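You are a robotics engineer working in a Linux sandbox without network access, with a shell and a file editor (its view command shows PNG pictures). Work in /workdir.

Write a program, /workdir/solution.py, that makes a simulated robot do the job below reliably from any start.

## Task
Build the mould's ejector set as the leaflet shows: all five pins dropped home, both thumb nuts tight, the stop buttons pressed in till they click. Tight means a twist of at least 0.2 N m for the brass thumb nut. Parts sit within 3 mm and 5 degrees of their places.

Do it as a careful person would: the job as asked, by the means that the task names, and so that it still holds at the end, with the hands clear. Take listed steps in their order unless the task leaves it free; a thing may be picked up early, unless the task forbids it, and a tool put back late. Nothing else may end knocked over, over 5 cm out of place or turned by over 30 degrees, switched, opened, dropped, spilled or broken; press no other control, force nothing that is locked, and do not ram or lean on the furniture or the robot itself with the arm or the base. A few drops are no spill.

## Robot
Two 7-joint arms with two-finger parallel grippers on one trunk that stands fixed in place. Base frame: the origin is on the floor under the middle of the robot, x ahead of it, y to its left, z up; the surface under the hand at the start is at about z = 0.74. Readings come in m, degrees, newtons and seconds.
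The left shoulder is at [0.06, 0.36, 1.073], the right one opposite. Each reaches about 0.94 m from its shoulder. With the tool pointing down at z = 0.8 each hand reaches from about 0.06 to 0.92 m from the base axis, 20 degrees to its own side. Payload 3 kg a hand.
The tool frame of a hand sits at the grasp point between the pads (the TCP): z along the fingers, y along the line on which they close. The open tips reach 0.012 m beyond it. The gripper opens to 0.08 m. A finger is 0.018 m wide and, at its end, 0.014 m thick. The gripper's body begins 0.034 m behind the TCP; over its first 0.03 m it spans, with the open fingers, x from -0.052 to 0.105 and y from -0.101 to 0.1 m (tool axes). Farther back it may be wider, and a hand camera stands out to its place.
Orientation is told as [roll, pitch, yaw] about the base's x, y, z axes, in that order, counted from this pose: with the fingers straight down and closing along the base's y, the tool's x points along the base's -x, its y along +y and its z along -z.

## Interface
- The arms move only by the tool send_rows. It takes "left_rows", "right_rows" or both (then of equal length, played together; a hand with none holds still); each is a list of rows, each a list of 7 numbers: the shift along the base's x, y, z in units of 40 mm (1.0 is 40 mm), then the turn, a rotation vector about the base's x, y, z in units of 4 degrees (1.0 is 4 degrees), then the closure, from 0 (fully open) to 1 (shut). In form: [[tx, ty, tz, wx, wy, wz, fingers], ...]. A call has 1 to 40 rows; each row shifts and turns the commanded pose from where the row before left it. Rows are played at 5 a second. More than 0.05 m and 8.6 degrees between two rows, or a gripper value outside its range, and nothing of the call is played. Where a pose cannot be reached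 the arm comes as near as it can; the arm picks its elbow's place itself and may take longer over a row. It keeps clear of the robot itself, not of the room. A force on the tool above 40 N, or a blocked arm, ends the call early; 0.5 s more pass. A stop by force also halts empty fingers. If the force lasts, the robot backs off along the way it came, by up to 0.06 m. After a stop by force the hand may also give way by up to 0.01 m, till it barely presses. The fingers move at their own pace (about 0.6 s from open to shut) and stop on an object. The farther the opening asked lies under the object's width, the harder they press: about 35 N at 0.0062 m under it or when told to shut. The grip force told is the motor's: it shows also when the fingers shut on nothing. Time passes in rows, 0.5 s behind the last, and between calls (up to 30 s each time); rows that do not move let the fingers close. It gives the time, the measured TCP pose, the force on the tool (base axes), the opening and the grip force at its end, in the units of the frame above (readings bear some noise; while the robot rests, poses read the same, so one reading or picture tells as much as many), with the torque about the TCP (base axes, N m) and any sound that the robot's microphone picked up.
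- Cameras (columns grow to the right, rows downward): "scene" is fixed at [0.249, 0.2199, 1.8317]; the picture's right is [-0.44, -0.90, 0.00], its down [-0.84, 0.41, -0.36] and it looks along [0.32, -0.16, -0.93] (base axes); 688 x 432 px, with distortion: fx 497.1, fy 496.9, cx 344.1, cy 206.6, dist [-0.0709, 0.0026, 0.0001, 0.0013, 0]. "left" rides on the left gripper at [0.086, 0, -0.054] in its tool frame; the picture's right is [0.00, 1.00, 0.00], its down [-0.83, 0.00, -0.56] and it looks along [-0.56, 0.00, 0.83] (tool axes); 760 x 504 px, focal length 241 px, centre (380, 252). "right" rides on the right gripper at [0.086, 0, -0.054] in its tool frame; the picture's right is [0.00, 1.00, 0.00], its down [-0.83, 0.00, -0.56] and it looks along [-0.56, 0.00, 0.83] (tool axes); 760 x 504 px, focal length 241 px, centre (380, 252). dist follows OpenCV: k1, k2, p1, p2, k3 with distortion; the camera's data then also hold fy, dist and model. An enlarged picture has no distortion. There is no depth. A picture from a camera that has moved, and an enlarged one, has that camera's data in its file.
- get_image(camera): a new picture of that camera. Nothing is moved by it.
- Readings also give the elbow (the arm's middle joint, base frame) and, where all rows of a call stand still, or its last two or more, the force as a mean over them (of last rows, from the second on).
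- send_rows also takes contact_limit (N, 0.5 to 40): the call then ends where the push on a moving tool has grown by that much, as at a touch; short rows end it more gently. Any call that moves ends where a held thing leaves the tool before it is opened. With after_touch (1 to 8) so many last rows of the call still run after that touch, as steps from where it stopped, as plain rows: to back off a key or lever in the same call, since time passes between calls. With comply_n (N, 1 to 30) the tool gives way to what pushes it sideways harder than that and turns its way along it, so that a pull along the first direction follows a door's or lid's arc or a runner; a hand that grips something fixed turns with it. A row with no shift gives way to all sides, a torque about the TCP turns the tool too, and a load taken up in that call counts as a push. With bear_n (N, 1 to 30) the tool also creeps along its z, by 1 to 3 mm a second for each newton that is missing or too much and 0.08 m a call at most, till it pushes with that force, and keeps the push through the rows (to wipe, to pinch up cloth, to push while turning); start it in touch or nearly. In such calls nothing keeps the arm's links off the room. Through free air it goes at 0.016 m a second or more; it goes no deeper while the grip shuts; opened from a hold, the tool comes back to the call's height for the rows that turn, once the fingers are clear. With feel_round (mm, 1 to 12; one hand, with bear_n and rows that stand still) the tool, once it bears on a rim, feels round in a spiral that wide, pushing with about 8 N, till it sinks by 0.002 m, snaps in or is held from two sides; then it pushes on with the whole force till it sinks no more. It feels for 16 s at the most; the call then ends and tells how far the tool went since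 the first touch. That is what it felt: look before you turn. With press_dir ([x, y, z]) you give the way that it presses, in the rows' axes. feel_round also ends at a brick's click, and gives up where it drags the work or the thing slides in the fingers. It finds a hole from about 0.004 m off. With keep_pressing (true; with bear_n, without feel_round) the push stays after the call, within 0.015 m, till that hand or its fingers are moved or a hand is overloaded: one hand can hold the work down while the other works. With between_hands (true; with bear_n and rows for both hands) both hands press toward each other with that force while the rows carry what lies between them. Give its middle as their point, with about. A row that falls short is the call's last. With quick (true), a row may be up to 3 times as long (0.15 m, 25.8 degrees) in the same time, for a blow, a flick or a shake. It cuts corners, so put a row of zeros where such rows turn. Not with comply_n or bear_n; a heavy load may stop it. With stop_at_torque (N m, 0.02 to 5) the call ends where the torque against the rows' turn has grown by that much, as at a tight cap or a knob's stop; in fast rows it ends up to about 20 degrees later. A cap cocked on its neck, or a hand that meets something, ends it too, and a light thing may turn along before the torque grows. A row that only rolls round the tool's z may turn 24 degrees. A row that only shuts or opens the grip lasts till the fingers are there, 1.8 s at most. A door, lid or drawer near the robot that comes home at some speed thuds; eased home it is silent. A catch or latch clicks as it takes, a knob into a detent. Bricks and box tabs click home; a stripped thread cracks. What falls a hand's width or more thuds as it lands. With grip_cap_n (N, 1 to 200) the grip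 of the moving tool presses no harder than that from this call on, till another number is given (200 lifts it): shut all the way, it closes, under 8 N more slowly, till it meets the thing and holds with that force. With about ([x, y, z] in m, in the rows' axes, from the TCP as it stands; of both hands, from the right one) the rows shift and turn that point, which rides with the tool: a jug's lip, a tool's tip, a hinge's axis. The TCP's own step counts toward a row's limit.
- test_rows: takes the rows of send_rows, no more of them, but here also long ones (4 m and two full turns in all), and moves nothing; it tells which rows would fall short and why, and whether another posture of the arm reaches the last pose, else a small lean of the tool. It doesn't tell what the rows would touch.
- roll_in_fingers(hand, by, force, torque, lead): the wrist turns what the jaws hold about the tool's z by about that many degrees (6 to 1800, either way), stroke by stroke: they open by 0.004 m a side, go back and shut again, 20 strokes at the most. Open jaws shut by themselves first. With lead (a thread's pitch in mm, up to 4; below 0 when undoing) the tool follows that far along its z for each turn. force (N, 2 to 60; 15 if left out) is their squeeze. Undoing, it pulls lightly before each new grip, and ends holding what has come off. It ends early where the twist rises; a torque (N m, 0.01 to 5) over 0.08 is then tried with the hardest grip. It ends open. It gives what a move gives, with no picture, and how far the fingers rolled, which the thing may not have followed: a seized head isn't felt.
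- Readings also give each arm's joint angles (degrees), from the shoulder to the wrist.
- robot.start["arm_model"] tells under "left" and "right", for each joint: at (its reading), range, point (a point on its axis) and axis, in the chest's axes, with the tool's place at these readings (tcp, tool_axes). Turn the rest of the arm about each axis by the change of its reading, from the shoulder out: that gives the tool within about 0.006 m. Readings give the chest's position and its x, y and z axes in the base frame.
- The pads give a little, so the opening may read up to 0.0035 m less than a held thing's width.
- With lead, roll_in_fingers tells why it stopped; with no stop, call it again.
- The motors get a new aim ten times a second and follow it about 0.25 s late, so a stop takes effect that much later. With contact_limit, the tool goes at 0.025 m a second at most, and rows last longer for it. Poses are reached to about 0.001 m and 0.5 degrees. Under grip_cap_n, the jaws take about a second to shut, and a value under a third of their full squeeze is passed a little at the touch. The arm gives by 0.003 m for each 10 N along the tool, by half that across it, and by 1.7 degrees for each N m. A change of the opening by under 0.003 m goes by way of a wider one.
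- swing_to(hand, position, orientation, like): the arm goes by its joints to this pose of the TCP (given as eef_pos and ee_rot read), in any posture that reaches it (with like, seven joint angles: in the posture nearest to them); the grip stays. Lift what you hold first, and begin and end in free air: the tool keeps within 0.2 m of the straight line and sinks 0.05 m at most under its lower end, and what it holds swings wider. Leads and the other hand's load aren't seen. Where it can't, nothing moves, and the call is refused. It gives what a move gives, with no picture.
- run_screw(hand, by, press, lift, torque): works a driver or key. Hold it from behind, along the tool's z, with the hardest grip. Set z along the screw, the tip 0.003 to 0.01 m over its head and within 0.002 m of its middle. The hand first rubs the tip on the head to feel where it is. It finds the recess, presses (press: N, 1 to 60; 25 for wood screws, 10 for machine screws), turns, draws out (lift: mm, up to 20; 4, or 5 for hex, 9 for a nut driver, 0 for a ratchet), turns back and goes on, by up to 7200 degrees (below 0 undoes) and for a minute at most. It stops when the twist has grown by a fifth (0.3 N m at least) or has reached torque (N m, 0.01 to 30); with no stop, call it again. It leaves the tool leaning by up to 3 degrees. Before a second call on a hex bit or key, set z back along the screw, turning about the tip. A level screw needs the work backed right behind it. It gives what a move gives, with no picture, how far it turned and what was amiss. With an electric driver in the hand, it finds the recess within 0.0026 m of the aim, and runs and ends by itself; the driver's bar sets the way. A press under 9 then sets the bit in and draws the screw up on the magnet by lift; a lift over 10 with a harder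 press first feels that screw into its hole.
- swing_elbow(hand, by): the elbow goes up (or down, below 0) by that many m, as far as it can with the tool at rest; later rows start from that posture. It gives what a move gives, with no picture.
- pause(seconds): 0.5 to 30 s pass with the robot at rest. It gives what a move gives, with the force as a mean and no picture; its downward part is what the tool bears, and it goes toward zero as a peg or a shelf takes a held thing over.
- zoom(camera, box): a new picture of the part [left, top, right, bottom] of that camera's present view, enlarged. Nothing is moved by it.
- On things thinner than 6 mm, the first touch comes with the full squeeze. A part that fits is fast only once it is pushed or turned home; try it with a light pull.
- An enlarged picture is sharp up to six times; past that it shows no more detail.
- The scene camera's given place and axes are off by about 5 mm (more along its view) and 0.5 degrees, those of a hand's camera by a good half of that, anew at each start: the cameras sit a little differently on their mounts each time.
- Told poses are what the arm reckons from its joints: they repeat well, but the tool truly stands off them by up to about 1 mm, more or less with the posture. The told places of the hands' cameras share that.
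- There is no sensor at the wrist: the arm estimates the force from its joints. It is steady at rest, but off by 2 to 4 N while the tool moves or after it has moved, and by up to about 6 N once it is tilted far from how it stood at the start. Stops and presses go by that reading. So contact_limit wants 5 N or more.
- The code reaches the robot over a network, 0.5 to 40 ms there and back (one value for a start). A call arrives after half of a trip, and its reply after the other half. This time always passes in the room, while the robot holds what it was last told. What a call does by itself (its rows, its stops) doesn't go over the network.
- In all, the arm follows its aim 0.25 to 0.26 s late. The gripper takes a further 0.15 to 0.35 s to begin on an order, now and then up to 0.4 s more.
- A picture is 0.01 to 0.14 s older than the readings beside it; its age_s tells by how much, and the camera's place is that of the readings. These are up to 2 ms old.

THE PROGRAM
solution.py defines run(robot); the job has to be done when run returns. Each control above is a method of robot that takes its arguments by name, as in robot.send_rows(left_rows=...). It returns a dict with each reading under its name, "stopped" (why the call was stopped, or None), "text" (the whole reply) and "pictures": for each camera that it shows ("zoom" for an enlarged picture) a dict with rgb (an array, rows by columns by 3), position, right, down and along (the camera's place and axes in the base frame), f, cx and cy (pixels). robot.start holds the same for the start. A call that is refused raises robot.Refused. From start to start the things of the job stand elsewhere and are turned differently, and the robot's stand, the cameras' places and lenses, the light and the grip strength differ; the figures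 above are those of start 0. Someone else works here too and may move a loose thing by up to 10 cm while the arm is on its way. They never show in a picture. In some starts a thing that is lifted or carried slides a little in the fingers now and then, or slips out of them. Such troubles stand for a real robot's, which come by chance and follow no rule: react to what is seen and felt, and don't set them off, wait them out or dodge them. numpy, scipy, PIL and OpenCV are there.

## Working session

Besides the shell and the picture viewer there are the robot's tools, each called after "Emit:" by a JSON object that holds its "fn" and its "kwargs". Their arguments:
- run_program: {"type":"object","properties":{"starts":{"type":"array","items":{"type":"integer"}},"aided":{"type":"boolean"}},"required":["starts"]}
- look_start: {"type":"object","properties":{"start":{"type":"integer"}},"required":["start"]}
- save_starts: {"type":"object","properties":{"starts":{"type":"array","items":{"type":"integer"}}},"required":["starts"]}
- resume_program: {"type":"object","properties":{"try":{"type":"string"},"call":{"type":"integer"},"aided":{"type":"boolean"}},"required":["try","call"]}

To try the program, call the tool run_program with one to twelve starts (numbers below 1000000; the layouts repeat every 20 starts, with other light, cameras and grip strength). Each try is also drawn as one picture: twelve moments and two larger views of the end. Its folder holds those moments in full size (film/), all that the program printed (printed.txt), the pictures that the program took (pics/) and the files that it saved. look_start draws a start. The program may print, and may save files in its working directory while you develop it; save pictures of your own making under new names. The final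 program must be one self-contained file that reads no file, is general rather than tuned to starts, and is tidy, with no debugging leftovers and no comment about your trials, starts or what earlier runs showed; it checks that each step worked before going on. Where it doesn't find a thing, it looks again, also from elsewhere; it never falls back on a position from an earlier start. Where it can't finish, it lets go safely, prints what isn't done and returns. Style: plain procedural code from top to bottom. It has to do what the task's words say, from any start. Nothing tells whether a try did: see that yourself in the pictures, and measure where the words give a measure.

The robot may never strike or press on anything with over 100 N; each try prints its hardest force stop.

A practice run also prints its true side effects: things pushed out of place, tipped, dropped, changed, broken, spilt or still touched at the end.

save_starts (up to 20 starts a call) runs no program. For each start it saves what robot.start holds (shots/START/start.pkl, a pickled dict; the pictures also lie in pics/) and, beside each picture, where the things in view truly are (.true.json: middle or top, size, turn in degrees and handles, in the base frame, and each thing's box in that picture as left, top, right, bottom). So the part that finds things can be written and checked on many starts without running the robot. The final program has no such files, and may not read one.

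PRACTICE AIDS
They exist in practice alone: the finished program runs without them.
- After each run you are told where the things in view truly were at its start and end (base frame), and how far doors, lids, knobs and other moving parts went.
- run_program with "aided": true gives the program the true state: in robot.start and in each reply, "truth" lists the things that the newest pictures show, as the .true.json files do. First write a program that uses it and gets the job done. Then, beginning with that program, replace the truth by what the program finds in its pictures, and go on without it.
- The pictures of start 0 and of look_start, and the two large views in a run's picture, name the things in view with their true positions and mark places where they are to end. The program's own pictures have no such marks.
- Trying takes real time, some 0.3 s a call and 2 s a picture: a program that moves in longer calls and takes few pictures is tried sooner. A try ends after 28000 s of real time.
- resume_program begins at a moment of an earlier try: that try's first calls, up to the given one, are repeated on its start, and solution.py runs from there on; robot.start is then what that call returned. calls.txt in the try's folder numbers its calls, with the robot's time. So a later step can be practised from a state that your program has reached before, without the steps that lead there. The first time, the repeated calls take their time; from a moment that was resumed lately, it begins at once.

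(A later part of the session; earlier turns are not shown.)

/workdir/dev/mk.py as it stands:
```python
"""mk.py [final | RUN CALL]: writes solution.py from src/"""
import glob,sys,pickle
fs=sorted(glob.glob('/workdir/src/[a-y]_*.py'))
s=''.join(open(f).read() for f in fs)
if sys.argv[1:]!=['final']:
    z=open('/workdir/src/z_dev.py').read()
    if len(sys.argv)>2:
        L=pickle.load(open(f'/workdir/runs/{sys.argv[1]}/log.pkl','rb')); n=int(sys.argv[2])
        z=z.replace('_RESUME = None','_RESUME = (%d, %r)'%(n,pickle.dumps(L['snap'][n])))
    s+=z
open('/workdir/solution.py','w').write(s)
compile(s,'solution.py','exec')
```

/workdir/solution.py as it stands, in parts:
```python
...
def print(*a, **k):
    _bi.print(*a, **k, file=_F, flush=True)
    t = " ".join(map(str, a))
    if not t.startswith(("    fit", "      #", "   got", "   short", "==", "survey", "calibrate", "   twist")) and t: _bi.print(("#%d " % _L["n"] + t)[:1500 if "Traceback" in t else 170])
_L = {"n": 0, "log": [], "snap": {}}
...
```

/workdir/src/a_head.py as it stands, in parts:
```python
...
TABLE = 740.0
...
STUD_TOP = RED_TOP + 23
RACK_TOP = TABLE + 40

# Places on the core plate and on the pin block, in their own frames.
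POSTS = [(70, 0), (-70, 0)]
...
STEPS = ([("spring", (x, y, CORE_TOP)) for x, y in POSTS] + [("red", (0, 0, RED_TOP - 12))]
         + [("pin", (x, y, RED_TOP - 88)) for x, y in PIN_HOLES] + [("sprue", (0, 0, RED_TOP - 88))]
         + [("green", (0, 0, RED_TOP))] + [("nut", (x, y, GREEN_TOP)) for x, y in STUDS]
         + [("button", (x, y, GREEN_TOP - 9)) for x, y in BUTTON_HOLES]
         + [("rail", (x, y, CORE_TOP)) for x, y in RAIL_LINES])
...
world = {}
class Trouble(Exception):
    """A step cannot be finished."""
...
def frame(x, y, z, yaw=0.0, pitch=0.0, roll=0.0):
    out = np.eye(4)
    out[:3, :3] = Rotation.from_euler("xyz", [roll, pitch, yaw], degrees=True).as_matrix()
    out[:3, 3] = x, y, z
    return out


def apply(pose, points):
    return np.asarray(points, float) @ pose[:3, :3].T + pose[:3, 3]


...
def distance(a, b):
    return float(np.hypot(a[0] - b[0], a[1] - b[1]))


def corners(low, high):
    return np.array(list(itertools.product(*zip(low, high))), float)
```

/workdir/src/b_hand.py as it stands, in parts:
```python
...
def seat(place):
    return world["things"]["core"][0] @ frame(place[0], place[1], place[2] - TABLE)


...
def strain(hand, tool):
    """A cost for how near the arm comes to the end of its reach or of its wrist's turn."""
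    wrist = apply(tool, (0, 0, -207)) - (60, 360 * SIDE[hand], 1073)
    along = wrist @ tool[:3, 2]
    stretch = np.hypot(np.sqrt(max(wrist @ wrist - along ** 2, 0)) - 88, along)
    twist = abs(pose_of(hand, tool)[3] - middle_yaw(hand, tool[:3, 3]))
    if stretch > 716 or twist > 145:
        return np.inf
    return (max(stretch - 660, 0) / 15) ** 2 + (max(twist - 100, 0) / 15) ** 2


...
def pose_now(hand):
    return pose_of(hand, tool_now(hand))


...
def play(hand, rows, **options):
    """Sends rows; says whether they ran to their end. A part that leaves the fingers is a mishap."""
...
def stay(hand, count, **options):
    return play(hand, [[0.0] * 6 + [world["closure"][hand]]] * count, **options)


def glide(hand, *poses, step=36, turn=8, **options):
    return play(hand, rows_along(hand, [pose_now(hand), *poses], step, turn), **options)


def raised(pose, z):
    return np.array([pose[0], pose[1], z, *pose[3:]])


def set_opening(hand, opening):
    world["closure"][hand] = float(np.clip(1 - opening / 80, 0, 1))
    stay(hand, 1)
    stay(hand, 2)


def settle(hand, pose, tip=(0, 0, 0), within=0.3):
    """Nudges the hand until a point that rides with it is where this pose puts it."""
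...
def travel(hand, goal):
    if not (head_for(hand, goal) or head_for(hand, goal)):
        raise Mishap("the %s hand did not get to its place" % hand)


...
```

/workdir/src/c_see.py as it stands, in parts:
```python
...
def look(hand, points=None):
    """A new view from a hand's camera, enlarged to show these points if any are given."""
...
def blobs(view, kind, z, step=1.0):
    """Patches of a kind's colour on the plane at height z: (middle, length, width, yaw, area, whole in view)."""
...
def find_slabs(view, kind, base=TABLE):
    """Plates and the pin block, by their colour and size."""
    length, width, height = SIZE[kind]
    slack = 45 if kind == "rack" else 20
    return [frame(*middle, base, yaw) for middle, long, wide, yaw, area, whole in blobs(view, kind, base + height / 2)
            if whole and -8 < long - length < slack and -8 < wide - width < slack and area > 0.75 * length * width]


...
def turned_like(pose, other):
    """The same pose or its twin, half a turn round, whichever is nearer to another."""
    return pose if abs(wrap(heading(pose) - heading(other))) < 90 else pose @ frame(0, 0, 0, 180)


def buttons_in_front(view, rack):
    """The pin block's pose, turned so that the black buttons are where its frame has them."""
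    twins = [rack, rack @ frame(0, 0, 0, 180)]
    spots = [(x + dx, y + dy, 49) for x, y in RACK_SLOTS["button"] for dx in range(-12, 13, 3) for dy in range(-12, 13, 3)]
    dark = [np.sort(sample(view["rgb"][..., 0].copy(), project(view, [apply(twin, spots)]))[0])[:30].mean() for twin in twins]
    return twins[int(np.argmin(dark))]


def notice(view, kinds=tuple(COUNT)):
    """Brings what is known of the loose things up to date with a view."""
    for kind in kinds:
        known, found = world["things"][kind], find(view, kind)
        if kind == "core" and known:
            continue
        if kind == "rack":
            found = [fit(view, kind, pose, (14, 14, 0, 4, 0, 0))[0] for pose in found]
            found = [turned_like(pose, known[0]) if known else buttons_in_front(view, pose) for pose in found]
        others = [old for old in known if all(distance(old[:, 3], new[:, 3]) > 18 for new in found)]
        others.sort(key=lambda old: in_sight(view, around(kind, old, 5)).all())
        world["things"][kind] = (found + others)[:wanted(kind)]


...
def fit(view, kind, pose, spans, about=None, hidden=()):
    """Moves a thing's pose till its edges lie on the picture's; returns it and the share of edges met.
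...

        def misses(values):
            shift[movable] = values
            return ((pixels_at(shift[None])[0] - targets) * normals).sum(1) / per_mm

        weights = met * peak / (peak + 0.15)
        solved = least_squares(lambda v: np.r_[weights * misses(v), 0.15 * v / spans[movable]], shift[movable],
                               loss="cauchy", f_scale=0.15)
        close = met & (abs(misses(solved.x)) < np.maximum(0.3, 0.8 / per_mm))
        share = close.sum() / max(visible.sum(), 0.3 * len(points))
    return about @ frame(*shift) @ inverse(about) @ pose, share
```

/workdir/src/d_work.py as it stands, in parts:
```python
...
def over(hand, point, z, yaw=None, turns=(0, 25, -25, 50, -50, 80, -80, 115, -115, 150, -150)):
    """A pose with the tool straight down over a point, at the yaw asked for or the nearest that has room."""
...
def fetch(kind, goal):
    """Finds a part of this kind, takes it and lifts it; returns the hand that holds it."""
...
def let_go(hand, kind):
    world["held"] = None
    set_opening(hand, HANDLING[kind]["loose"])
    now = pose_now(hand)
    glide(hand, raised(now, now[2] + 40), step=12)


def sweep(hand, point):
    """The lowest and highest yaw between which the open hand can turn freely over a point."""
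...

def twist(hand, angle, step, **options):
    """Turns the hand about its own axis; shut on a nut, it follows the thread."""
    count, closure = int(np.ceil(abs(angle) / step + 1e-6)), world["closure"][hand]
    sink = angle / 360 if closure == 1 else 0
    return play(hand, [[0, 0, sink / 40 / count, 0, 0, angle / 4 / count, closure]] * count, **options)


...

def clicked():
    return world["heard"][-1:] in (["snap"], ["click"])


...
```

```bash
cd /workdir; for s in 9 12; do echo "== $s"; grep -E "twist|roll_in" runs/022_start$s/detail.txt | grep -v " run " | sed 's/   twist //; s/ None//' | cut -c1-170; done
```

```text
== 9
first #137 hand -237.9 nut 133.0 T [0.42, 0.0, -0.05] F [0.7, 3.9, -3.6] w 23.4 g 42.0
pause #202 hand 25.6 nut 2120.0 T [0.24, 0.12, -0.08] F [-0.2, 1.3, -0.8] w 23.4 g 41.7
pause #203 hand 25.6 nut 2120.0 T [0.25, 0.1, -0.07] F [-0.3, 1.1, -1.0] w 23.4 g 41.9
pause #204 hand 25.6 nut 2120.0 T [0.26, 0.12, -0.07] F [-0.2, 1.1, -0.9] w 23.4 g 41.9
pause #205 hand 25.6 nut 2120.0 T [0.26, 0.1, -0.06] F [-0.3, 1.0, -0.8] w 23.4 g 41.5
still #206 hand 25.6 nut 2120.0 T [0.25, 0.09, -0.07] F [-0.4, 1.2, -1.0] w 23.4 g 41.9
still #207 hand 25.6 nut 2120.0 T [0.26, 0.1, -0.08] F [-0.3, 1.1, -0.9] w 23.4 g 41.8
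still #208 hand 25.6 nut 2120.0 T [0.24, 0.08, -0.08] F [-0.4, 1.2, -0.7] w 23.4 g 42.1
still #209 hand 25.6 nut 2120.0 T [0.24, 0.11, -0.08] F [-0.2, 1.2, -0.9] w 23.4 g 42.3
step #210 hand 22.7 nut 2123.0 T [0.23, 0.01, -0.14] F [-0.4, 0.3, -0.9] w 23.4 g 41.9
step #211 hand 19.9 nut 2125.0 T [0.23, 0.04, -0.19] F [0.0, -0.2, -1.3] w 23.4 g 42.3
step #212 hand 16.6 nut 2129.0 T [0.28, 0.09, -0.06] F [-2.3, 2.2, -0.3] w 23.4 g 42.1
held #213 hand 16.6 nut 2129.0 T [0.27, 0.1, -0.08] F [-2.5, 2.3, 0.0] w 23.4 g 41.6
step #214 hand 13.7 nut 2132.0 T [0.21, 0.15, 0.04] F [-2.5, 2.1, -0.9] w 23.4 g 41.8
step #215 hand 10.7 nut 2135.0 T [0.14, 0.23, 0.03] F [-2.8, 2.5, -1.4] w 23.4 g 42.4
step #216 hand 7.8 nut 2137.0 T [0.01, 0.16, -0.03] F [-3.0, 3.0, -0.9] w 23.4 g 42.0
held #217 hand 7.8 nut 2137.0 T [0.01, 0.16, -0.03] F [-2.4, 3.0, -1.1] w 23.4 g 42.4
step #218 hand 4.7 nut 2141.0 T [0.14, 0.12, -0.03] F [-1.8, 1.7, -0.6] w 23.4 g 41.9
step #219 hand 1.8 nut 2144.0 T [0.21, 0.03, -0.03] F [-2.9, 1.9, -1.4] w 23.4 g 41.6
step #220 hand -1.2 nut 2146.0 T [0.17, 0.1, -0.06] F [-2.4, 1.8, -0.3] w 23.4 g 41.8
held #221 hand -1.2 nut 2146.0 T [0.18, 0.11, -0.07] F [-2.1, 1.7, -0.5] w 23.4 g 41.8
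step #222 hand -4.1 nut 2149.0 T [0.26, 0.41, -0.08] F [-1.3, 0.8, -0.5] w 23.4 g 41.6
step #223 hand -7.0 nut 2152.0 T [0.14, 0.46, -0.09] F [-1.0, 2.1, -0.4] w 23.4 g 41.6
step #224 hand -9.9 nut 2155.0 T [0.14, 0.35, -0.05] F [-1.3, 2.4, -0.6] w 23.4 g 41.9
held #225 hand -10.0 nut 2155.0 T [0.15, 0.38, -0.06] F [-1.0, 2.3, -0.5] w 23.4 g 42.2
step #226 hand -13.0 nut 2158.0 T [0.15, 0.16, -0.01] F [-1.9, 2.9, 0.3] w 23.4 g 42.2
step #227 hand -16.3 nut 2162.0 T [0.3, 0.07, -0.01] F [-2.1, 2.1, 0.3] w 23.4 g 42.3
step #228 hand -19.1 nut 2164.0 T [0.16, 0.18, 0.08] F [-1.8, 2.6, 0.7] w 23.4 g 42.1
held #229 hand -19.2 nut 2164.0 T [0.19, 0.16, 0.03] F [-1.7, 2.4, -0.2] w 23.4 g 42.0
step #230 hand -21.8 nut 2167.0 T [0.05, 0.12, -0.01] F [-1.8, 3.2, -0.3] w 23.4 g 42.4
step #231 hand -24.8 nut 2170.0 T [0.23, 0.19, 0.17] F [-1.3, 5.0, -0.1] w 23.4 g 41.5
step #232 hand -27.9 nut 2173.0 T [0.1, 0.29, 0.25] F [-1.2, 4.6, 0.1] w 23.4 g 42.1
held #233 hand -28.2 nut 2173.0 T [0.19, 0.3, 0.05] F [-0.8, 4.6, 0.1] w 23.4 g 41.8
step #234 hand -30.5 nut 2175.0 T [0.14, 0.24, 0.19] F [-1.1, 4.6, 0.2] w 23.4 g 42.0
step #235 hand -33.6 nut 2177.0 T [0.18, 0.21, 0.15] F [-1.6, 1.3, -0.9] w 23.4 g 42.2
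step #236 hand -36.6 nut 2179.0 T [0.24, 0.15, 0.16] F [-2.2, 0.9, -1.4] w 23.4 g 42.6
held #237 hand -36.9 nut 2180.0 T [0.26, 0.2, 0.05] F [-2.7, 1.2, -0.7] w 23.4 g 42.5
step #238 hand -39.7 nut 2182.0 T [0.19, 0.2, 0.25] F [-2.3, 1.9, -0.6] w 23.4 g 42.0
step #239 hand -42.5 nut 2184.0 T [0.15, 0.16, 0.38] F [0.0, -0.5, -0.4] w 23.4 g 40.8
step #240 hand -45.7 nut 2187.0 T [0.11, 0.12, 0.41] F [0.8, -0.5, -0.8] w 23.4 g 42.1
held #241 hand -46.0 nut 2187.0 T [0.14, 0.12, 0.22] F [1.5, -1.2, -0.8] w 23.4 g 41.7
step #242 hand -48.4 nut 2189.0 T [0.13, 0.26, 0.49] F [2.0, -1.2, -0.9] w 23.7 g 41.8
step #243 hand -51.5 nut 2191.0 T [0.17, 0.15, 0.52] F [0.7, -1.6, -0.2] w 23.7 g 42.5
step #244 hand -54.5 nut 2192.0 T [0.14, 0.13, 0.33] F [0.7, -1.2, -0.8] w 23.7 g 42.0
held #245 hand -54.8 nut 2192.0 T [0.2, 0.14, 0.13] F [0.6, -0.7, -0.4] w 23.7 g 42.3
step #246 hand -57.7 nut 2192.0 T [0.1, 0.12, 0.4] F [0.5, -1.4, -1.1] w 24.0 g 42.3
step #247 hand -60.5 nut 2193.0 T [0.12, 0.06, 0.37] F [0.6, -0.7, -0.3] w 24.0 g 41.8
step #248 hand -63.6 nut 2193.0 T [0.07, -0.09, 0.4] F [-0.2, -0.2, -0.6] w 24.0 g 41.9
held #249 hand -63.8 nut 2193.0 T [0.18, -0.11, 0.23] F [0.1, -0.2, -0.9] w 24.0 g 42.3
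step #250 hand -66.7 nut 2193.0 T [0.11, 0.01, 0.3] F [0.3, -0.1, -1.0] w 24.0 g 41.6
step #251 hand -69.9 nut 2193.0 T [0.17, -0.04, 0.21] F [-0.5, -0.6, -1.5] w 24.0 g 41.8
step #252 hand -73.0 nut 2193.0 T [0.16, 0.07, 0.12] F [0.4, -0.9, -1.0] w 23.7 g 41.5
held #253 hand -73.1 nut 2193.0 T [0.18, 0.09, 0.09] F [0.9, -0.6, -1.3] w 23.7 g 41.8
step #254 hand -76.1 nut 2193.0 T [0.05, 0.09, 0.09] F [1.7, -0.4, -0.9] w 23.7 g 41.5
step #255 hand -78.7 nut 2193.0 T [0.06, 0.1, 0.18] F [0.9, -0.4, -0.9] w 23.4 g 41.7
step #256 hand -81.6 nut 2194.0 T [0.11, 0.07, 0.21] F [1.0, -0.5, -0.9] w 23.4 g 42.4
held #257 hand -81.9 nut 2194.0 T [0.05, 0.07, 0.11] F [0.1, -0.2, -0.2] w 23.4 g 41.6
step #258 hand -84.4 nut 2194.0 T [0.15, -0.01, 0.48] F [-0.5, -0.8, -0.6] w 23.7 g 41.4
step #259 hand -87.7 nut 2195.0 T [0.11, -0.04, 0.34] F [0.0, -0.8, -0.2] w 23.7 g 41.7
step #260 hand -90.6 nut 2195.0 T [0.16, 0.03, 0.39] F [0.5, -0.6, -1.4] w 24.0 g 42.2
held #261 hand -90.9 nut 2195.0 T [0.14, 0.11, 0.22] F [0.4, -0.2, -0.8] w 24.0 g 42.1
step #262 hand -93.7 nut 2195.0 T [0.32, 0.12, 0.18] F [1.4, -0.8, -0.7] w 24.0 g 41.6
step #263 hand -96.7 nut 2196.0 T [0.27, 0.04, 0.12] F [-0.3, -0.7, -0.5] w 24.0 g 41.9
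step #264 hand -99.7 nut 2196.0 T [0.23, 0.09, 0.09] F [0.1, -0.7, -1.4] w 24.0 g 42.2
held #265 hand -99.8 nut 2196.0 T [0.26, 0.08, -0.03] F [0.6, -0.6, -1.6] w 24.0 g 41.7
step #266 hand -103.0 nut 2196.0 T [0.36, 0.12, -0.05] F [0.2, -1.1, -0.3] w 24.0 g 42.1
step #267 hand -105.9 nut 2196.0 T [0.18, -0.03, -0.08] F [0.0, -0.4, -1.5] w 23.7 g 42.1
step #268 hand -109.0 nut 2196.0 T [0.26, -0.06, 0.04] F [0.3, -0.8, -1.2] w 23.7 g 41.7
held #269 hand -109.0 nut 2196.0 T [0.27, -0.06, 0.01] F [0.5, -0.5, -1.0] w 23.7 g 42.2
regrip #276 hand 25.6 nut 2196.0 T [0.06, 0.15, 0.12] F [0.5, 2.6, -1.3] w 24.0 g 42.3
slip #277 hand -237.6 nut 2197.0 T [0.34, 0.07, 0.11] F [0.1, -1.7, -1.3] w 23.7 g 41.5
regrip #283 hand 25.8 nut 2197.0 T [0.18, 0.22, -0.07] F [0.5, -1.1, -0.7] w 24.0 g 42.2
slip #284 hand -237.7 nut 2198.0 T [0.1, 0.13, 0.42] F [0.4, 0.0, -1.3] w 23.7 g 42.0
regrip #290 hand 25.6 nut 2198.0 T [0.16, 0.17, -0.12] F [-0.4, 0.6, -0.4] w 24.0 g 42.0
slip #291 hand -237.9 nut 2199.0 T [0.17, 0.09, 0.33] F [-0.6, -1.5, 0.7] w 23.7 g 41.7
slowslip #299 hand -74.4 nut 2201.0 T [0.21, 0.02, 0.17] F [-0.3, -1.6, -1.0] w 24.0 g 42.1
regrip #314 hand -74.1 nut 2201.0 T [0.03, 0.03, -0.18] F [0.1, -0.9, -2.1] w 24.0 g 41.8
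undo #315 hand -71.7 nut 2201.0 T [0.09, 0.02, -0.44] F [0.5, -0.6, -2.3] w 24.0 g 42.1
undo #316 hand -68.4 nut 2200.0 T [0.11, -0.03, -0.42] F [0.5, -0.4, -1.9] w 24.0 g 42.6
undo #317 hand -65.4 nut 2200.0 T [0.1, 0.06, -0.37] F [1.1, -0.2, -1.5] w 24.0 g 42.1
undo #318 hand -62.4 nut 2200.0 T [0.11, -0.03, -0.36] F [0.4, 0.0, -1.1] w 23.7 g 42.1
undo #319 hand -59.3 nut 2200.0 T [0.04, -0.01, -0.27] F [-0.2, 0.1, -0.6] w 23.7 g 42.1
undo #320 hand -56.6 nut 2200.0 T [-0.08, 0.04, -0.3] F [0.6, 0.6, -0.1] w 23.4 g 42.0
undo #321 hand -53.6 nut 2200.0 T [-0.05, 0.07, -0.5] F [1.4, 0.0, -0.8] w 23.4 g 41.7
undo #322 hand -50.8 nut 2199.0 T [-0.07, 0.08, -0.52] F [1.6, 0.5, -0.4] w 23.7 g 42.4
undo #323 hand -47.9 nut 2199.0 T [-0.03, 0.08, -0.4] F [1.3, 0.7, -0.3] w 23.7 g 41.8
undo #324 hand -44.9 nut 2198.0 T [-0.03, 0.09, -0.32] F [1.6, 0.7, -0.9] w 24.0 g 42.5
undo #325 hand -41.5 nut 2198.0 T [-0.08, 0.13, -0.22] F [1.9, 0.9, -0.5] w 24.0 g 41.9
undo #326 hand -38.4 nut 2198.0 T [0.03, 0.08, -0.28] F [1.0, 0.4, -0.2] w 24.0 g 42.1
undo #327 hand -35.5 nut 2198.0 T [0.04, 0.16, -0.22] F [2.0, 0.6, -0.9] w 24.0 g 41.7
undo #328 hand -32.3 nut 2197.0 T [0.01, 0.2, -0.24] F [1.8, 0.6, -1.3] w 24.0 g 42.2
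undo #329 hand -29.3 nut 2197.0 T [0.07, 0.25, -0.14] F [1.4, 0.7, -0.9] w 23.7 g 41.3
undo #330 hand -26.5 nut 2197.0 T [0.0, 0.2, -0.17] F [0.8, 0.4, -0.8] w 23.7 g 41.6
undo #331 hand -23.4 nut 2197.0 T [0.01, 0.07, -0.32] F [0.6, -0.3, -1.3] w 23.4 g 42.5
undo #332 hand -20.7 nut 2197.0 T [0.12, 0.08, -0.5] F [0.7, -0.6, -1.2] w 23.4 g 41.9
undo #333 hand -17.9 nut 2196.0 T [0.07, 0.19, -0.32] F [0.9, 0.0, -0.3] w 23.7 g 42.4
undo #334 hand -14.9 nut 2196.0 T [0.15, 0.11, -0.48] F [1.3, -0.4, -0.7] w 23.7 g 41.9
first #356 hand -31.6 nut 67.0 T [0.0, 0.07, -0.12] F [0.3, 1.4, 0.3] w 24.0 g 42.2
      #419 roll_in_fingers fingers rolled: 60.0 | strokes: 2 | stopped: the twist at the wrist rose to the torque asked for
roll 0.2 #419 hand 25.1 nut 2178.0 T [-0.08, -0.24, 0.02] F [-0.6, 1.0, -0.1] w 37.8 g 0.1 the twist at the wrist rose to the torque asked for
      #420 roll_in_fingers fingers rolled: 240.0 | strokes: 2
roll 0.25 #420 hand -34.4 nut 2180.0 T [0.01, -0.07, -0.11] F [-0.2, 1.1, -1.0] w 38.1 g 0.0
      #421 roll_in_fingers fingers rolled: 240.0 | strokes: 3
roll 0.4 #421 hand 85.6 nut 2181.0 T [0.23, -0.18, 0.02] F [-1.0, 1.0, -1.4] w 38.1 g 0.0
slip #429 hand -31.6 nut 2199.0 T [0.15, 0.01, 0.26] F [-1.2, 0.2, 0.5] w 23.7 g 41.8
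slip #437 hand -31.6 nut 2200.0 T [0.14, -0.14, 0.27] F [-1.0, 2.8, -0.9] w 23.7 g 42.4
== 12
first #138 hand -50.2 nut 53.0 T [0.02, 0.09, -0.36] F [1.0, 0.4, 0.2] w 24.3 g 21.2
pause #204 hand 212.9 nut 2120.0 T [-0.18, 0.1, -0.27] F [0.4, 0.8, 0.4] w 24.1 g 20.9
pause #205 hand 212.9 nut 2120.0 T [-0.2, 0.09, -0.28] F [0.4, 1.0, 0.2] w 24.1 g 21.1
pause #206 hand 212.8 nut 2120.0 T [-0.17, 0.11, -0.27] F [0.4, 0.7, 0.1] w 24.1 g 21.1
pause #207 hand 212.8 nut 2120.0 T [-0.17, 0.09, -0.27] F [0.4, 0.7, 0.1] w 24.1 g 20.4
still #208 hand 212.8 nut 2120.0 T [-0.18, 0.09, -0.28] F [0.2, 0.9, 0.4] w 24.1 g 21.2
still #209 hand 212.8 nut 2120.0 T [-0.19, 0.04, -0.27] F [-0.2, 0.9, 0.2] w 24.1 g 20.8
still #210 hand 212.8 nut 2120.0 T [-0.17, 0.09, -0.28] F [0.2, 0.8, 0.3] w 24.1 g 20.9
still #211 hand 212.8 nut 2120.0 T [-0.2, 0.08, -0.28] F [0.2, 1.1, 0.3] w 24.1 g 20.7
step #212 hand 210.2 nut 2123.0 T [-0.09, 0.04, -0.26] F [-0.5, 0.5, -0.1] w 24.1 g 20.9
step #213 hand 207.2 nut 2126.0 T [-0.15, 0.08, -0.32] F [-0.4, 1.5, -0.4] w 24.1 g 21.7
step #214 hand 204.2 nut 2128.0 T [0.07, 0.04, -0.29] F [-0.4, -0.2, 0.2] w 24.1 g 21.4
held #215 hand 204.3 nut 2128.0 T [0.04, 0.06, -0.29] F [-0.1, 0.1, 0.5] w 24.1 g 21.0
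step #216 hand 201.1 nut 2132.0 T [-0.19, -0.02, -0.25] F [-0.3, 1.2, 0.1] w 24.1 g 21.4
step #217 hand 198.2 nut 2135.0 T [-0.15, 0.03, -0.31] F [-0.3, 0.7, -0.3] w 24.1 g 20.7
step #218 hand 195.3 nut 2137.0 T [-0.12, 0.07, -0.29] F [0.1, 0.6, 0.7] w 24.1 g 21.0
held #219 hand 195.3 nut 2137.0 T [-0.11, 0.08, -0.29] F [0.3, 0.6, 0.6] w 24.1 g 21.2
step #220 hand 192.2 nut 2140.0 T [-0.1, 0.11, -0.3] F [0.1, 0.9, -0.1] w 24.1 g 21.2
step #221 hand 189.2 nut 2143.0 T [-0.21, 0.04, -0.26] F [-0.1, 2.1, -0.1] w 24.1 g 20.9
step #222 hand 186.0 nut 2147.0 T [-0.11, 0.03, -0.23] F [-0.1, 1.0, -0.1] w 24.1 g 20.9
held #223 hand 186.0 nut 2147.0 T [-0.11, 0.0, -0.24] F [-0.4, 0.9, -0.1] w 24.1 g 21.3
step #224 hand 183.2 nut 2149.0 T [-0.08, 0.13, -0.28] F [0.7, 0.6, 0.2] w 24.1 g 21.0
step #225 hand 180.1 nut 2153.0 T [-0.11, 0.06, -0.27] F [0.3, 1.4, 0.0] w 24.1 g 20.9
step #226 hand 177.0 nut 2156.0 T [0.02, 0.14, -0.17] F [0.9, -0.6, 0.7] w 24.1 g 20.5
held #227 hand 177.0 nut 2156.0 T [0.01, 0.17, -0.18] F [1.1, -0.2, 0.6] w 24.1 g 21.4
step #228 hand 174.0 nut 2159.0 T [-0.11, 0.22, -0.18] F [0.9, 1.2, 1.5] w 24.1 g 21.1
step #229 hand 171.3 nut 2161.0 T [0.02, 0.21, -0.14] F [0.3, 0.1, 1.3] w 24.1 g 21.3
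step #230 hand 168.3 nut 2162.0 T [-0.1, 0.26, -0.11] F [0.9, 1.1, 0.0] w 24.1 g 21.0
held #231 hand 168.3 nut 2162.0 T [-0.1, 0.26, -0.14] F [1.0, 1.0, 0.0] w 24.1 g 21.4
step #232 hand 165.3 nut 2162.0 T [0.02, 0.14, -0.05] F [-0.1, 0.0, -0.2] w 23.8 g 21.0
step #233 hand 162.1 nut 2165.0 T [-0.04, 0.16, -0.03] F [0.4, 0.6, 0.1] w 23.8 g 21.2
step #234 hand 159.2 nut 2167.0 T [-0.07, 0.18, -0.06] F [0.4, 0.6, 1.3] w 23.8 g 21.1
held #235 hand 159.1 nut 2167.0 T [-0.05, 0.09, -0.14] F [-0.2, 0.8, 1.1] w 23.8 g 21.5
step #236 hand 156.2 nut 2170.0 T [0.01, 0.09, -0.06] F [-0.5, 0.2, 1.1] w 23.8 g 21.0
step #237 hand 153.5 nut 2172.0 T [-0.13, 0.12, 0.0] F [-0.3, 1.4, 0.7] w 23.8 g 20.7
step #238 hand 150.5 nut 2174.0 T [-0.01, 0.1, 0.09] F [1.1, 3.1, 0.7] w 23.8 g 20.9
held #239 hand 150.3 nut 2174.0 T [-0.02, 0.0, -0.01] F [0.7, 3.4, 1.0] w 23.8 g 20.6
step #240 hand 147.5 nut 2176.0 T [-0.05, 0.0, 0.1] F [-0.4, 3.7, 0.1] w 23.8 g 21.3
step #241 hand 144.5 nut 2178.0 T [-0.03, 0.11, 0.05] F [0.4, 4.6, -0.2] w 23.8 g 21.3
step #242 hand 141.5 nut 2179.0 T [-0.02, 0.1, 0.0] F [0.5, 3.9, 0.3] w 23.9 g 21.1
held #243 hand 141.3 nut 2180.0 T [0.07, -0.02, -0.09] F [0.0, 3.1, -0.1] w 23.9 g 21.1
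step #244 hand 138.7 nut 2180.0 T [-0.07, 0.15, -0.1] F [1.4, 4.3, 0.6] w 24.1 g 21.1
step #245 hand 135.4 nut 2180.0 T [-0.04, 0.04, -0.13] F [0.6, 3.2, 0.9] w 24.3 g 21.0
step #246 hand 132.4 nut 2180.0 T [-0.04, 0.13, -0.21] F [0.1, 0.9, -0.1] w 24.3 g 20.9
held #247 hand 132.4 nut 2180.0 T [-0.06, 0.05, -0.21] F [-0.8, 0.8, -0.2] w 24.3 g 20.8
step #248 hand 129.5 nut 2181.0 T [-0.19, 0.04, -0.15] F [-0.6, 1.6, -0.1] w 24.4 g 20.8
step #249 hand 126.4 nut 2181.0 T [-0.12, 0.02, -0.16] F [-0.5, 0.4, 0.6] w 24.3 g 21.0
step #250 hand 123.2 nut 2181.0 T [-0.18, 0.13, -0.25] F [0.0, 1.3, -0.6] w 24.2 g 21.3
held #251 hand 123.1 nut 2181.0 T [-0.16, 0.11, -0.27] F [0.6, 0.9, -0.5] w 24.2 g 20.6
step #252 hand 120.3 nut 2181.0 T [-0.13, 0.03, -0.24] F [0.2, 0.5, 0.2] w 24.1 g 21.3
step #253 hand 117.2 nut 2181.0 T [-0.23, -0.04, -0.27] F [-0.2, 1.1, 0.5] w 23.8 g 20.5
step #254 hand 114.5 nut 2181.0 T [-0.27, 0.04, -0.16] F [0.3, 1.8, 0.6] w 23.8 g 20.9
held #255 hand 114.4 nut 2181.0 T [-0.25, 0.08, -0.17] F [-1.1, 1.4, 2.3] w 23.8 g 20.8
step #256 hand 111.7 nut 2181.0 T [-0.21, 0.0, 0.04] F [0.5, 1.3, 0.3] w 23.8 g 21.1
step #257 hand 108.3 nut 2181.0 T [-0.11, -0.15, -0.01] F [0.4, 0.8, -1.0] w 24.1 g 21.1
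step #258 hand 105.6 nut 2182.0 T [-0.23, -0.07, 0.0] F [-0.6, 1.0, 1.0] w 24.2 g 21.0
held #259 hand 105.5 nut 2182.0 T [-0.24, -0.06, -0.02] F [-0.8, 0.9, 1.2] w 24.2 g 20.6
step #260 hand 102.3 nut 2182.0 T [-0.27, -0.13, -0.04] F [-0.5, 1.4, -0.5] w 24.3 g 21.2
step #261 hand 99.4 nut 2182.0 T [-0.2, -0.03, -0.04] F [0.2, 1.0, 0.2] w 24.3 g 21.0
step #262 hand 96.3 nut 2182.0 T [-0.2, 0.06, -0.08] F [0.9, 1.2, 0.0] w 24.3 g 20.4
held #263 hand 96.3 nut 2182.0 T [-0.17, 0.02, -0.16] F [1.5, 2.1, 0.9] w 24.3 g 20.8
step #264 hand 93.4 nut 2182.0 T [-0.27, 0.16, -0.11] F [0.9, 1.7, -0.4] w 24.3 g 21.5
step #265 hand 90.1 nut 2182.0 T [-0.16, 0.14, -0.14] F [0.6, 0.8, -0.6] w 24.1 g 21.0
step #266 hand 87.4 nut 2182.0 T [-0.16, 0.17, -0.13] F [0.4, 1.3, 0.2] w 23.9 g 21.1
held #267 hand 87.3 nut 2182.0 T [-0.09, 0.12, -0.17] F [0.2, 0.8, -0.1] w 23.9 g 21.1
step #268 hand 84.4 nut 2182.0 T [-0.16, 0.05, -0.05] F [0.4, 1.6, -0.2] w 23.8 g 21.2
step #269 hand 81.7 nut 2182.0 T [-0.06, 0.15, -0.03] F [0.5, 0.7, -0.1] w 23.8 g 21.0
step #270 hand 78.6 nut 2183.0 T [-0.08, -0.04, -0.02] F [0.6, 3.4, 0.0] w 23.9 g 21.1
held #271 hand 78.4 nut 2183.0 T [-0.13, 0.02, -0.12] F [-0.1, 2.0, -0.4] w 23.9 g 20.9
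regrip #277 hand 213.2 nut 2183.0 T [-0.23, -0.02, -0.26] F [-0.6, 1.9, -0.1] w 24.3 g 20.8
slip #278 hand -50.8 nut 2186.0 T [-0.16, 0.0, -0.17] F [1.1, 1.9, 0.3] w 24.4 g 20.8
regrip #286 hand 213.5 nut 2186.0 T [0.13, 0.03, -0.28] F [-0.1, -0.5, -0.5] w 24.4 g 21.3
slip #287 hand -50.7 nut 2187.0 T [0.03, -0.02, -0.17] F [-1.4, 0.7, 4.0] w 24.2 g 21.4
regrip #294 hand 213.3 nut 2187.0 T [-0.02, 0.09, -0.25] F [1.4, 1.2, 0.2] w 24.4 g 21.2
slip #295 hand -50.5 nut 2188.0 T [0.01, -0.01, -0.02] F [0.5, 2.5, 1.5] w 24.2 g 20.8
slowslip #308 hand 113.7 nut 2189.0 T [-0.03, 0.22, -0.07] F [1.3, 0.2, 1.2] w 24.2 g 21.1
regrip #319 hand 113.1 nut 2189.0 T [-0.1, 0.17, -0.29] F [0.5, 1.4, 0.9] w 24.1 g 20.9
undo #320 hand 115.8 nut 2188.0 T [0.09, 0.21, -0.49] F [1.3, 0.1, 0.4] w 24.2 g 20.8
undo #321 hand 118.7 nut 2188.0 T [-0.06, 0.17, -0.46] F [0.2, 1.3, 1.5] w 24.3 g 21.5
undo #322 hand 121.8 nut 2188.0 T [-0.03, 0.12, -0.46] F [0.2, 0.9, -0.1] w 24.4 g 20.9
undo #323 hand 124.9 nut 2188.0 T [0.0, 0.08, -0.46] F [-0.4, 0.2, 0.5] w 24.4 g 20.8
undo #324 hand 128.1 nut 2188.0 T [0.01, 0.02, -0.39] F [-0.8, 1.0, -0.6] w 24.2 g 21.3
undo #325 hand 130.7 nut 2188.0 T [-0.11, 0.01, -0.33] F [-0.2, 2.0, -0.4] w 24.1 g 20.7
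undo #326 hand 134.0 nut 2188.0 T [0.02, 0.07, -0.27] F [-0.2, 0.8, 0.2] w 23.9 g 21.0
undo #327 hand 136.6 nut 2188.0 T [-0.04, 0.05, -0.33] F [2.4, 1.3, -0.1] w 23.8 g 20.8
undo #328 hand 139.8 nut 2187.0 T [-0.09, 0.17, -0.45] F [0.2, 2.1, 0.4] w 23.8 g 20.4
undo #329 hand 142.7 nut 2187.0 T [0.02, 0.2, -0.52] F [0.8, 0.6, -0.1] w 24.1 g 20.9
undo #330 hand 145.7 nut 2187.0 T [-0.04, 0.1, -0.53] F [-0.3, 1.3, -0.1] w 24.1 g 20.8
undo #331 hand 148.9 nut 2187.0 T [-0.21, 0.16, -0.48] F [-0.2, 2.1, 0.0] w 24.3 g 21.0
undo #332 hand 151.9 nut 2186.0 T [-0.17, 0.12, -0.4] F [-0.8, 1.7, -0.3] w 24.4 g 21.3
undo #333 hand 154.9 nut 2186.0 T [-0.09, 0.24, -0.42] F [0.1, 0.8, -0.3] w 24.4 g 20.8
undo #334 hand 158.0 nut 2186.0 T [-0.11, 0.25, -0.32] F [0.6, 0.9, 0.1] w 24.3 g 21.5
undo #335 hand 160.7 nut 2186.0 T [-0.12, 0.27, -0.34] F [0.6, 1.5, -0.8] w 24.2 g 20.6
undo #336 hand 164.1 nut 2186.0 T [-0.09, 0.13, -0.28] F [-0.7, 0.2, -0.5] w 24.1 g 20.6
undo #337 hand 166.9 nut 2186.0 T [-0.12, 0.16, -0.21] F [0.0, 0.6, -0.6] w 23.8 g 20.9
undo #338 hand 169.6 nut 2186.0 T [-0.1, 0.08, -0.37] F [0.2, 0.8, 0.4] w 23.8 g 20.9
undo #339 hand 172.6 nut 2186.0 T [-0.09, 0.0, -0.38] F [0.0, 1.6, 0.9] w 23.8 g 21.5
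first #360 hand -53.2 nut 227.0 T [0.03, 0.1, -0.26] F [0.0, -0.1, -3.4] w 23.8 g 21.1
      #433 roll_in_fingers fingers rolled: 240.0 | strokes: 2
roll 0.2 #433 hand -73.0 nut 2181.0 T [-0.17, 0.04, -0.25] F [-0.4, 1.3, 0.3] w 38.6 g 0.1
      #434 roll_in_fingers fingers rolled: 240.0 | strokes: 3
roll 0.25 #434 hand 46.9 nut 2183.0 T [-0.1, 0.17, -0.31] F [1.1, 1.3, -0.1] w 38.5 g 0.1
      #435 roll_in_fingers fingers rolled: 240.0 | strokes: 3
roll 0.4 #435 hand -13.3 nut 2183.0 T [-0.18, 0.07, -0.22] F [-0.3, 0.9, 0.4] w 38.6 g 0.2
slip #442 hand -54.2 nut 2190.0 T [-0.19, 0.15, -0.29] F [1.1, 1.1, 0.9] w 24.4 g 20.4
slip #450 hand -53.7 nut 2191.0 T [-0.03, 0.07, -0.15] F [-0.5, -1.5, 0.7] w 24.4 g 20.9
```

```bash
cd /workdir; python3 - <<'EOF'
p='/workdir/src/b_hand.py'; s=open(p).read()
s=s.replace('''    if stretch > 716 or twist > 145:
        return np.inf
    return (max(stretch - 660, 0) / 15) ** 2 + (max(twist - 100, 0) / 15) ** 2
''','''    fold = np.hypot(wrist[0], wrist[1]) - 88 * abs(tool[2, 2])
    if stretch > 716 or twist > 145 or fold < 195:
        return np.inf
    return (max(stretch - 660, 0) / 15) ** 2 + (max(twist - 100, 0) / 15) ** 2 + (max(230 - fold, 0) / 8) ** 2
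''').replace('''the end of its reach or of its wrist's turn.''','''the end of its reach, its fold or its wrist's turn.''')
s=s.replace('''    stay(hand, 1)
    stay(hand, 2)
''','''    stay(hand, 2)
''')
open(p,'w').write(s)
p='/workdir/src/c_see.py'; s=open(p).read()
s=s.replace('''in blobs(view, kind, base + height / 2)''','''in blobs(view, kind, base + height - 6)''')
s=s.replace('''            found = [fit(view, kind, pose, (14, 14, 0, 4, 0, 0))[0] for pose in found]
            found = [turned_like(pose, known[0]) if known else buttons_in_front(view, pose) for pose in found]
''','''            found = [pose for pose, share in (fit(view, kind, pose, (18, 18, 0, 4, 0, 0)) for pose in found) if share > 0.6]
            found = [turned_like(pose, known[0]) if known else buttons_in_front(view, pose) for pose in found]
''')
s=s.replace('''        close = met &''','''        if (abs(solved.x) > 1.5 * spans[movable] + 1).any():
            return pose, 0.0
        close = met &''')
open(p,'w').write(s)
p='/workdir/src/d_work.py'; s=open(p).read()
a=s.index("def twist("); b=s.index("def clicked(")
s=s[:a]+'''def twist_rows(angle, step, closure):
    """Rows that turn the hand about its own axis; shut on a nut, it sinks with the thread."""
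    count = int(np.ceil(abs(angle) / step + 1e-6))
    return [[0, 0, (angle / 360 if closure == 1 else 0) / 40 / count, 0, 0, angle / 4 / count, closure]] * count


def resisting_twist(hand):
    """Turns the nut on in small steps; returns the greatest twist that it bore, in N m."""
    readings = []
    for opening, steps in ((36, 4), (0, 12)):
        set_opening(hand, opening)
        for _ in range(steps):
            play(hand, twist_rows(-3, 1.6, world["closure"][hand]))
            readings.append(world["reading"][hand + "_ft_torque"][2])
    print("   twist", np.array(readings))
    return max(readings[4:]) - np.mean(readings[:4])


def tighten(hand, goal):
    """Runs the nut that the hand holds on its stud down, stroke by stroke, and turns it tight."""
    world["held"] = None
    low, high = sweep(hand, apply(goal, (0, 0, 22)))
    turned, due = 0.0, False
    if abs(pose_now(hand)[4]) > 3:
        let_go(hand, "nut")
        travel(hand, np.array([*apply(goal, (0, 0, 45)), high, 0, 0]))
    elif pose_now(hand)[3] > low + 20:
        turned = pose_now(hand)[3] - low
        play(hand, twist_rows(-turned, 12, 1), stop_at_torque=0.4)
    while turned < 2 * NUT_TURN:
        world["closure"][hand] = closure = 1 - 36 / 80
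        play(hand, [[0] * 6 + [closure]] * 2 + twist_rows(high - pose_now(hand)[3], 23, closure))
        start = np.array([*apply(goal, (0, 0, 16 + max(NUT_TURN - turned, 0) / 360)), high, 0, 0])
        if abs(pose_now(hand) - start).max() > 1.2:
            glide(hand, start, step=8)
            settle(hand, start, within=0.6)
        tight = due and resisting_twist(hand) >= 0.2
        set_opening(hand, 0)
        left = pose_now(hand)[3] - low
        if tight:
            play(hand, twist_rows(-min(left, 45), 5, 1))
            return
        play(hand, twist_rows(-(left if due else min(left, NUT_TURN + 25 - turned)), 23, 1), stop_at_torque=0.4)
        turned += high - pose_now(hand)[3]
        due = turned > NUT_TURN
    raise Trouble("the nut does not come tight")


'''+s[b:]
open(p,'w').write(s)
p='/workdir/src/a_head.py'; s=open(p).read()
s=s.replace('''RACK_TOP = TABLE + 40
''','''RACK_TOP = TABLE + 40
NUT_TURN = 6 * 360.0
''')
open(p,'w').write(s)
EOF
cat > dev/x_drop.py <<'EOF'

# ---- drop experiment
def _exp():
    rng = np.random.default_rng(int(abs(world["things"]["core"][0][0, 3]) * 100))
    for kind in ("rail", "spring", "nut", "button", "pin", "button", "sprue", "pin", "spring", "nut", "rail"):
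        place = [p for k, p in STEPS if k == kind][0]
        try:
            hand = fetch(kind, seat(place))
        except (Mishap, Trouble) as m:
            print("no", kind, m); world["held"] = None; continue
        a = pose_now(hand); world["held"] = None
        up = rng.uniform(15, 110); side = rng.random() < 0.5
        b = raised(a, a[2] + up)
        glide(hand, b, step=20)
        if side:
            ang = rng.uniform(0, 2 * np.pi); d = 10 * np.array([np.cos(ang), np.sin(ang), 0])
            play(hand, [[*(d / 40), 0, 0, 0, 1.0]] * 1 + [[*(d / 40), 0, 0, 0, 0.5]] * 5)
        world["closure"][hand] = 0.5; stay(hand, 5)
        heard = world["reading"]["text"].count("thud")
        c = pose_now(hand)
        try:
            travel(hand, over(hand, c[:3], TABLE + 260))
            v = look(hand, apply(frame(*c[:2], TABLE, pose_now(hand)[3]), corners((-170, -220, 0), (140, 220, 0))))
        except Exception as m:
            print("no look", m); continue
        name = {"sprue": "sprue", "pin": "ejector"}.get(kind, kind)
        T = [t for t in _L["log"][-2][4].get("truth", []) if name in t["name"]]
        T.sort(key=lambda t: (t["tilt"] < 5, np.hypot(1000 * t["centre"][0] - c[0], 1000 * t["centre"][1] - c[1])))
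        seen = world.setdefault("seen", [])
        T = [t for t in T if not any(np.allclose(t["centre"], q, atol=0.002) for q in seen)]
        if not T: print("   twist drop", kind, "gone"); continue
        t = T[0]; seen.append(t["centre"]); p = 1000 * np.array(t["centre"])
        n0 = _L["n"]
        try:
            travel(hand, over(hand, p, max(p[2] + 120, 880)))
            look(hand, corners(p - (60, 60, 10), p + (60, 60, 10)) if kind != "rail" else corners(p - (110, 110, 10), p + (110, 110, 10)))
        except Exception as m:
            print("no close look", m)
        print("   twist drop", kind, "up %.0f" % up, "side" if side else "", "moved %.0f" % distance(p, a), t["centre"], t["yaw"], t["tilt"], t["foot_top_z"], "pics", n0, _L["n"])
        _L["snap"][_L["n"]] = _copy.deepcopy({k: v for k, v in world.items() if k not in ("robot", "reading")})
STEPS0 = STEPS
def build(kind, place):
    if not world.get("did"):
        world["did"] = True; _exp()
EOF
python3 dev/mk.py; cat dev/x_drop.py >> solution.py
```

```text
(no output)
```

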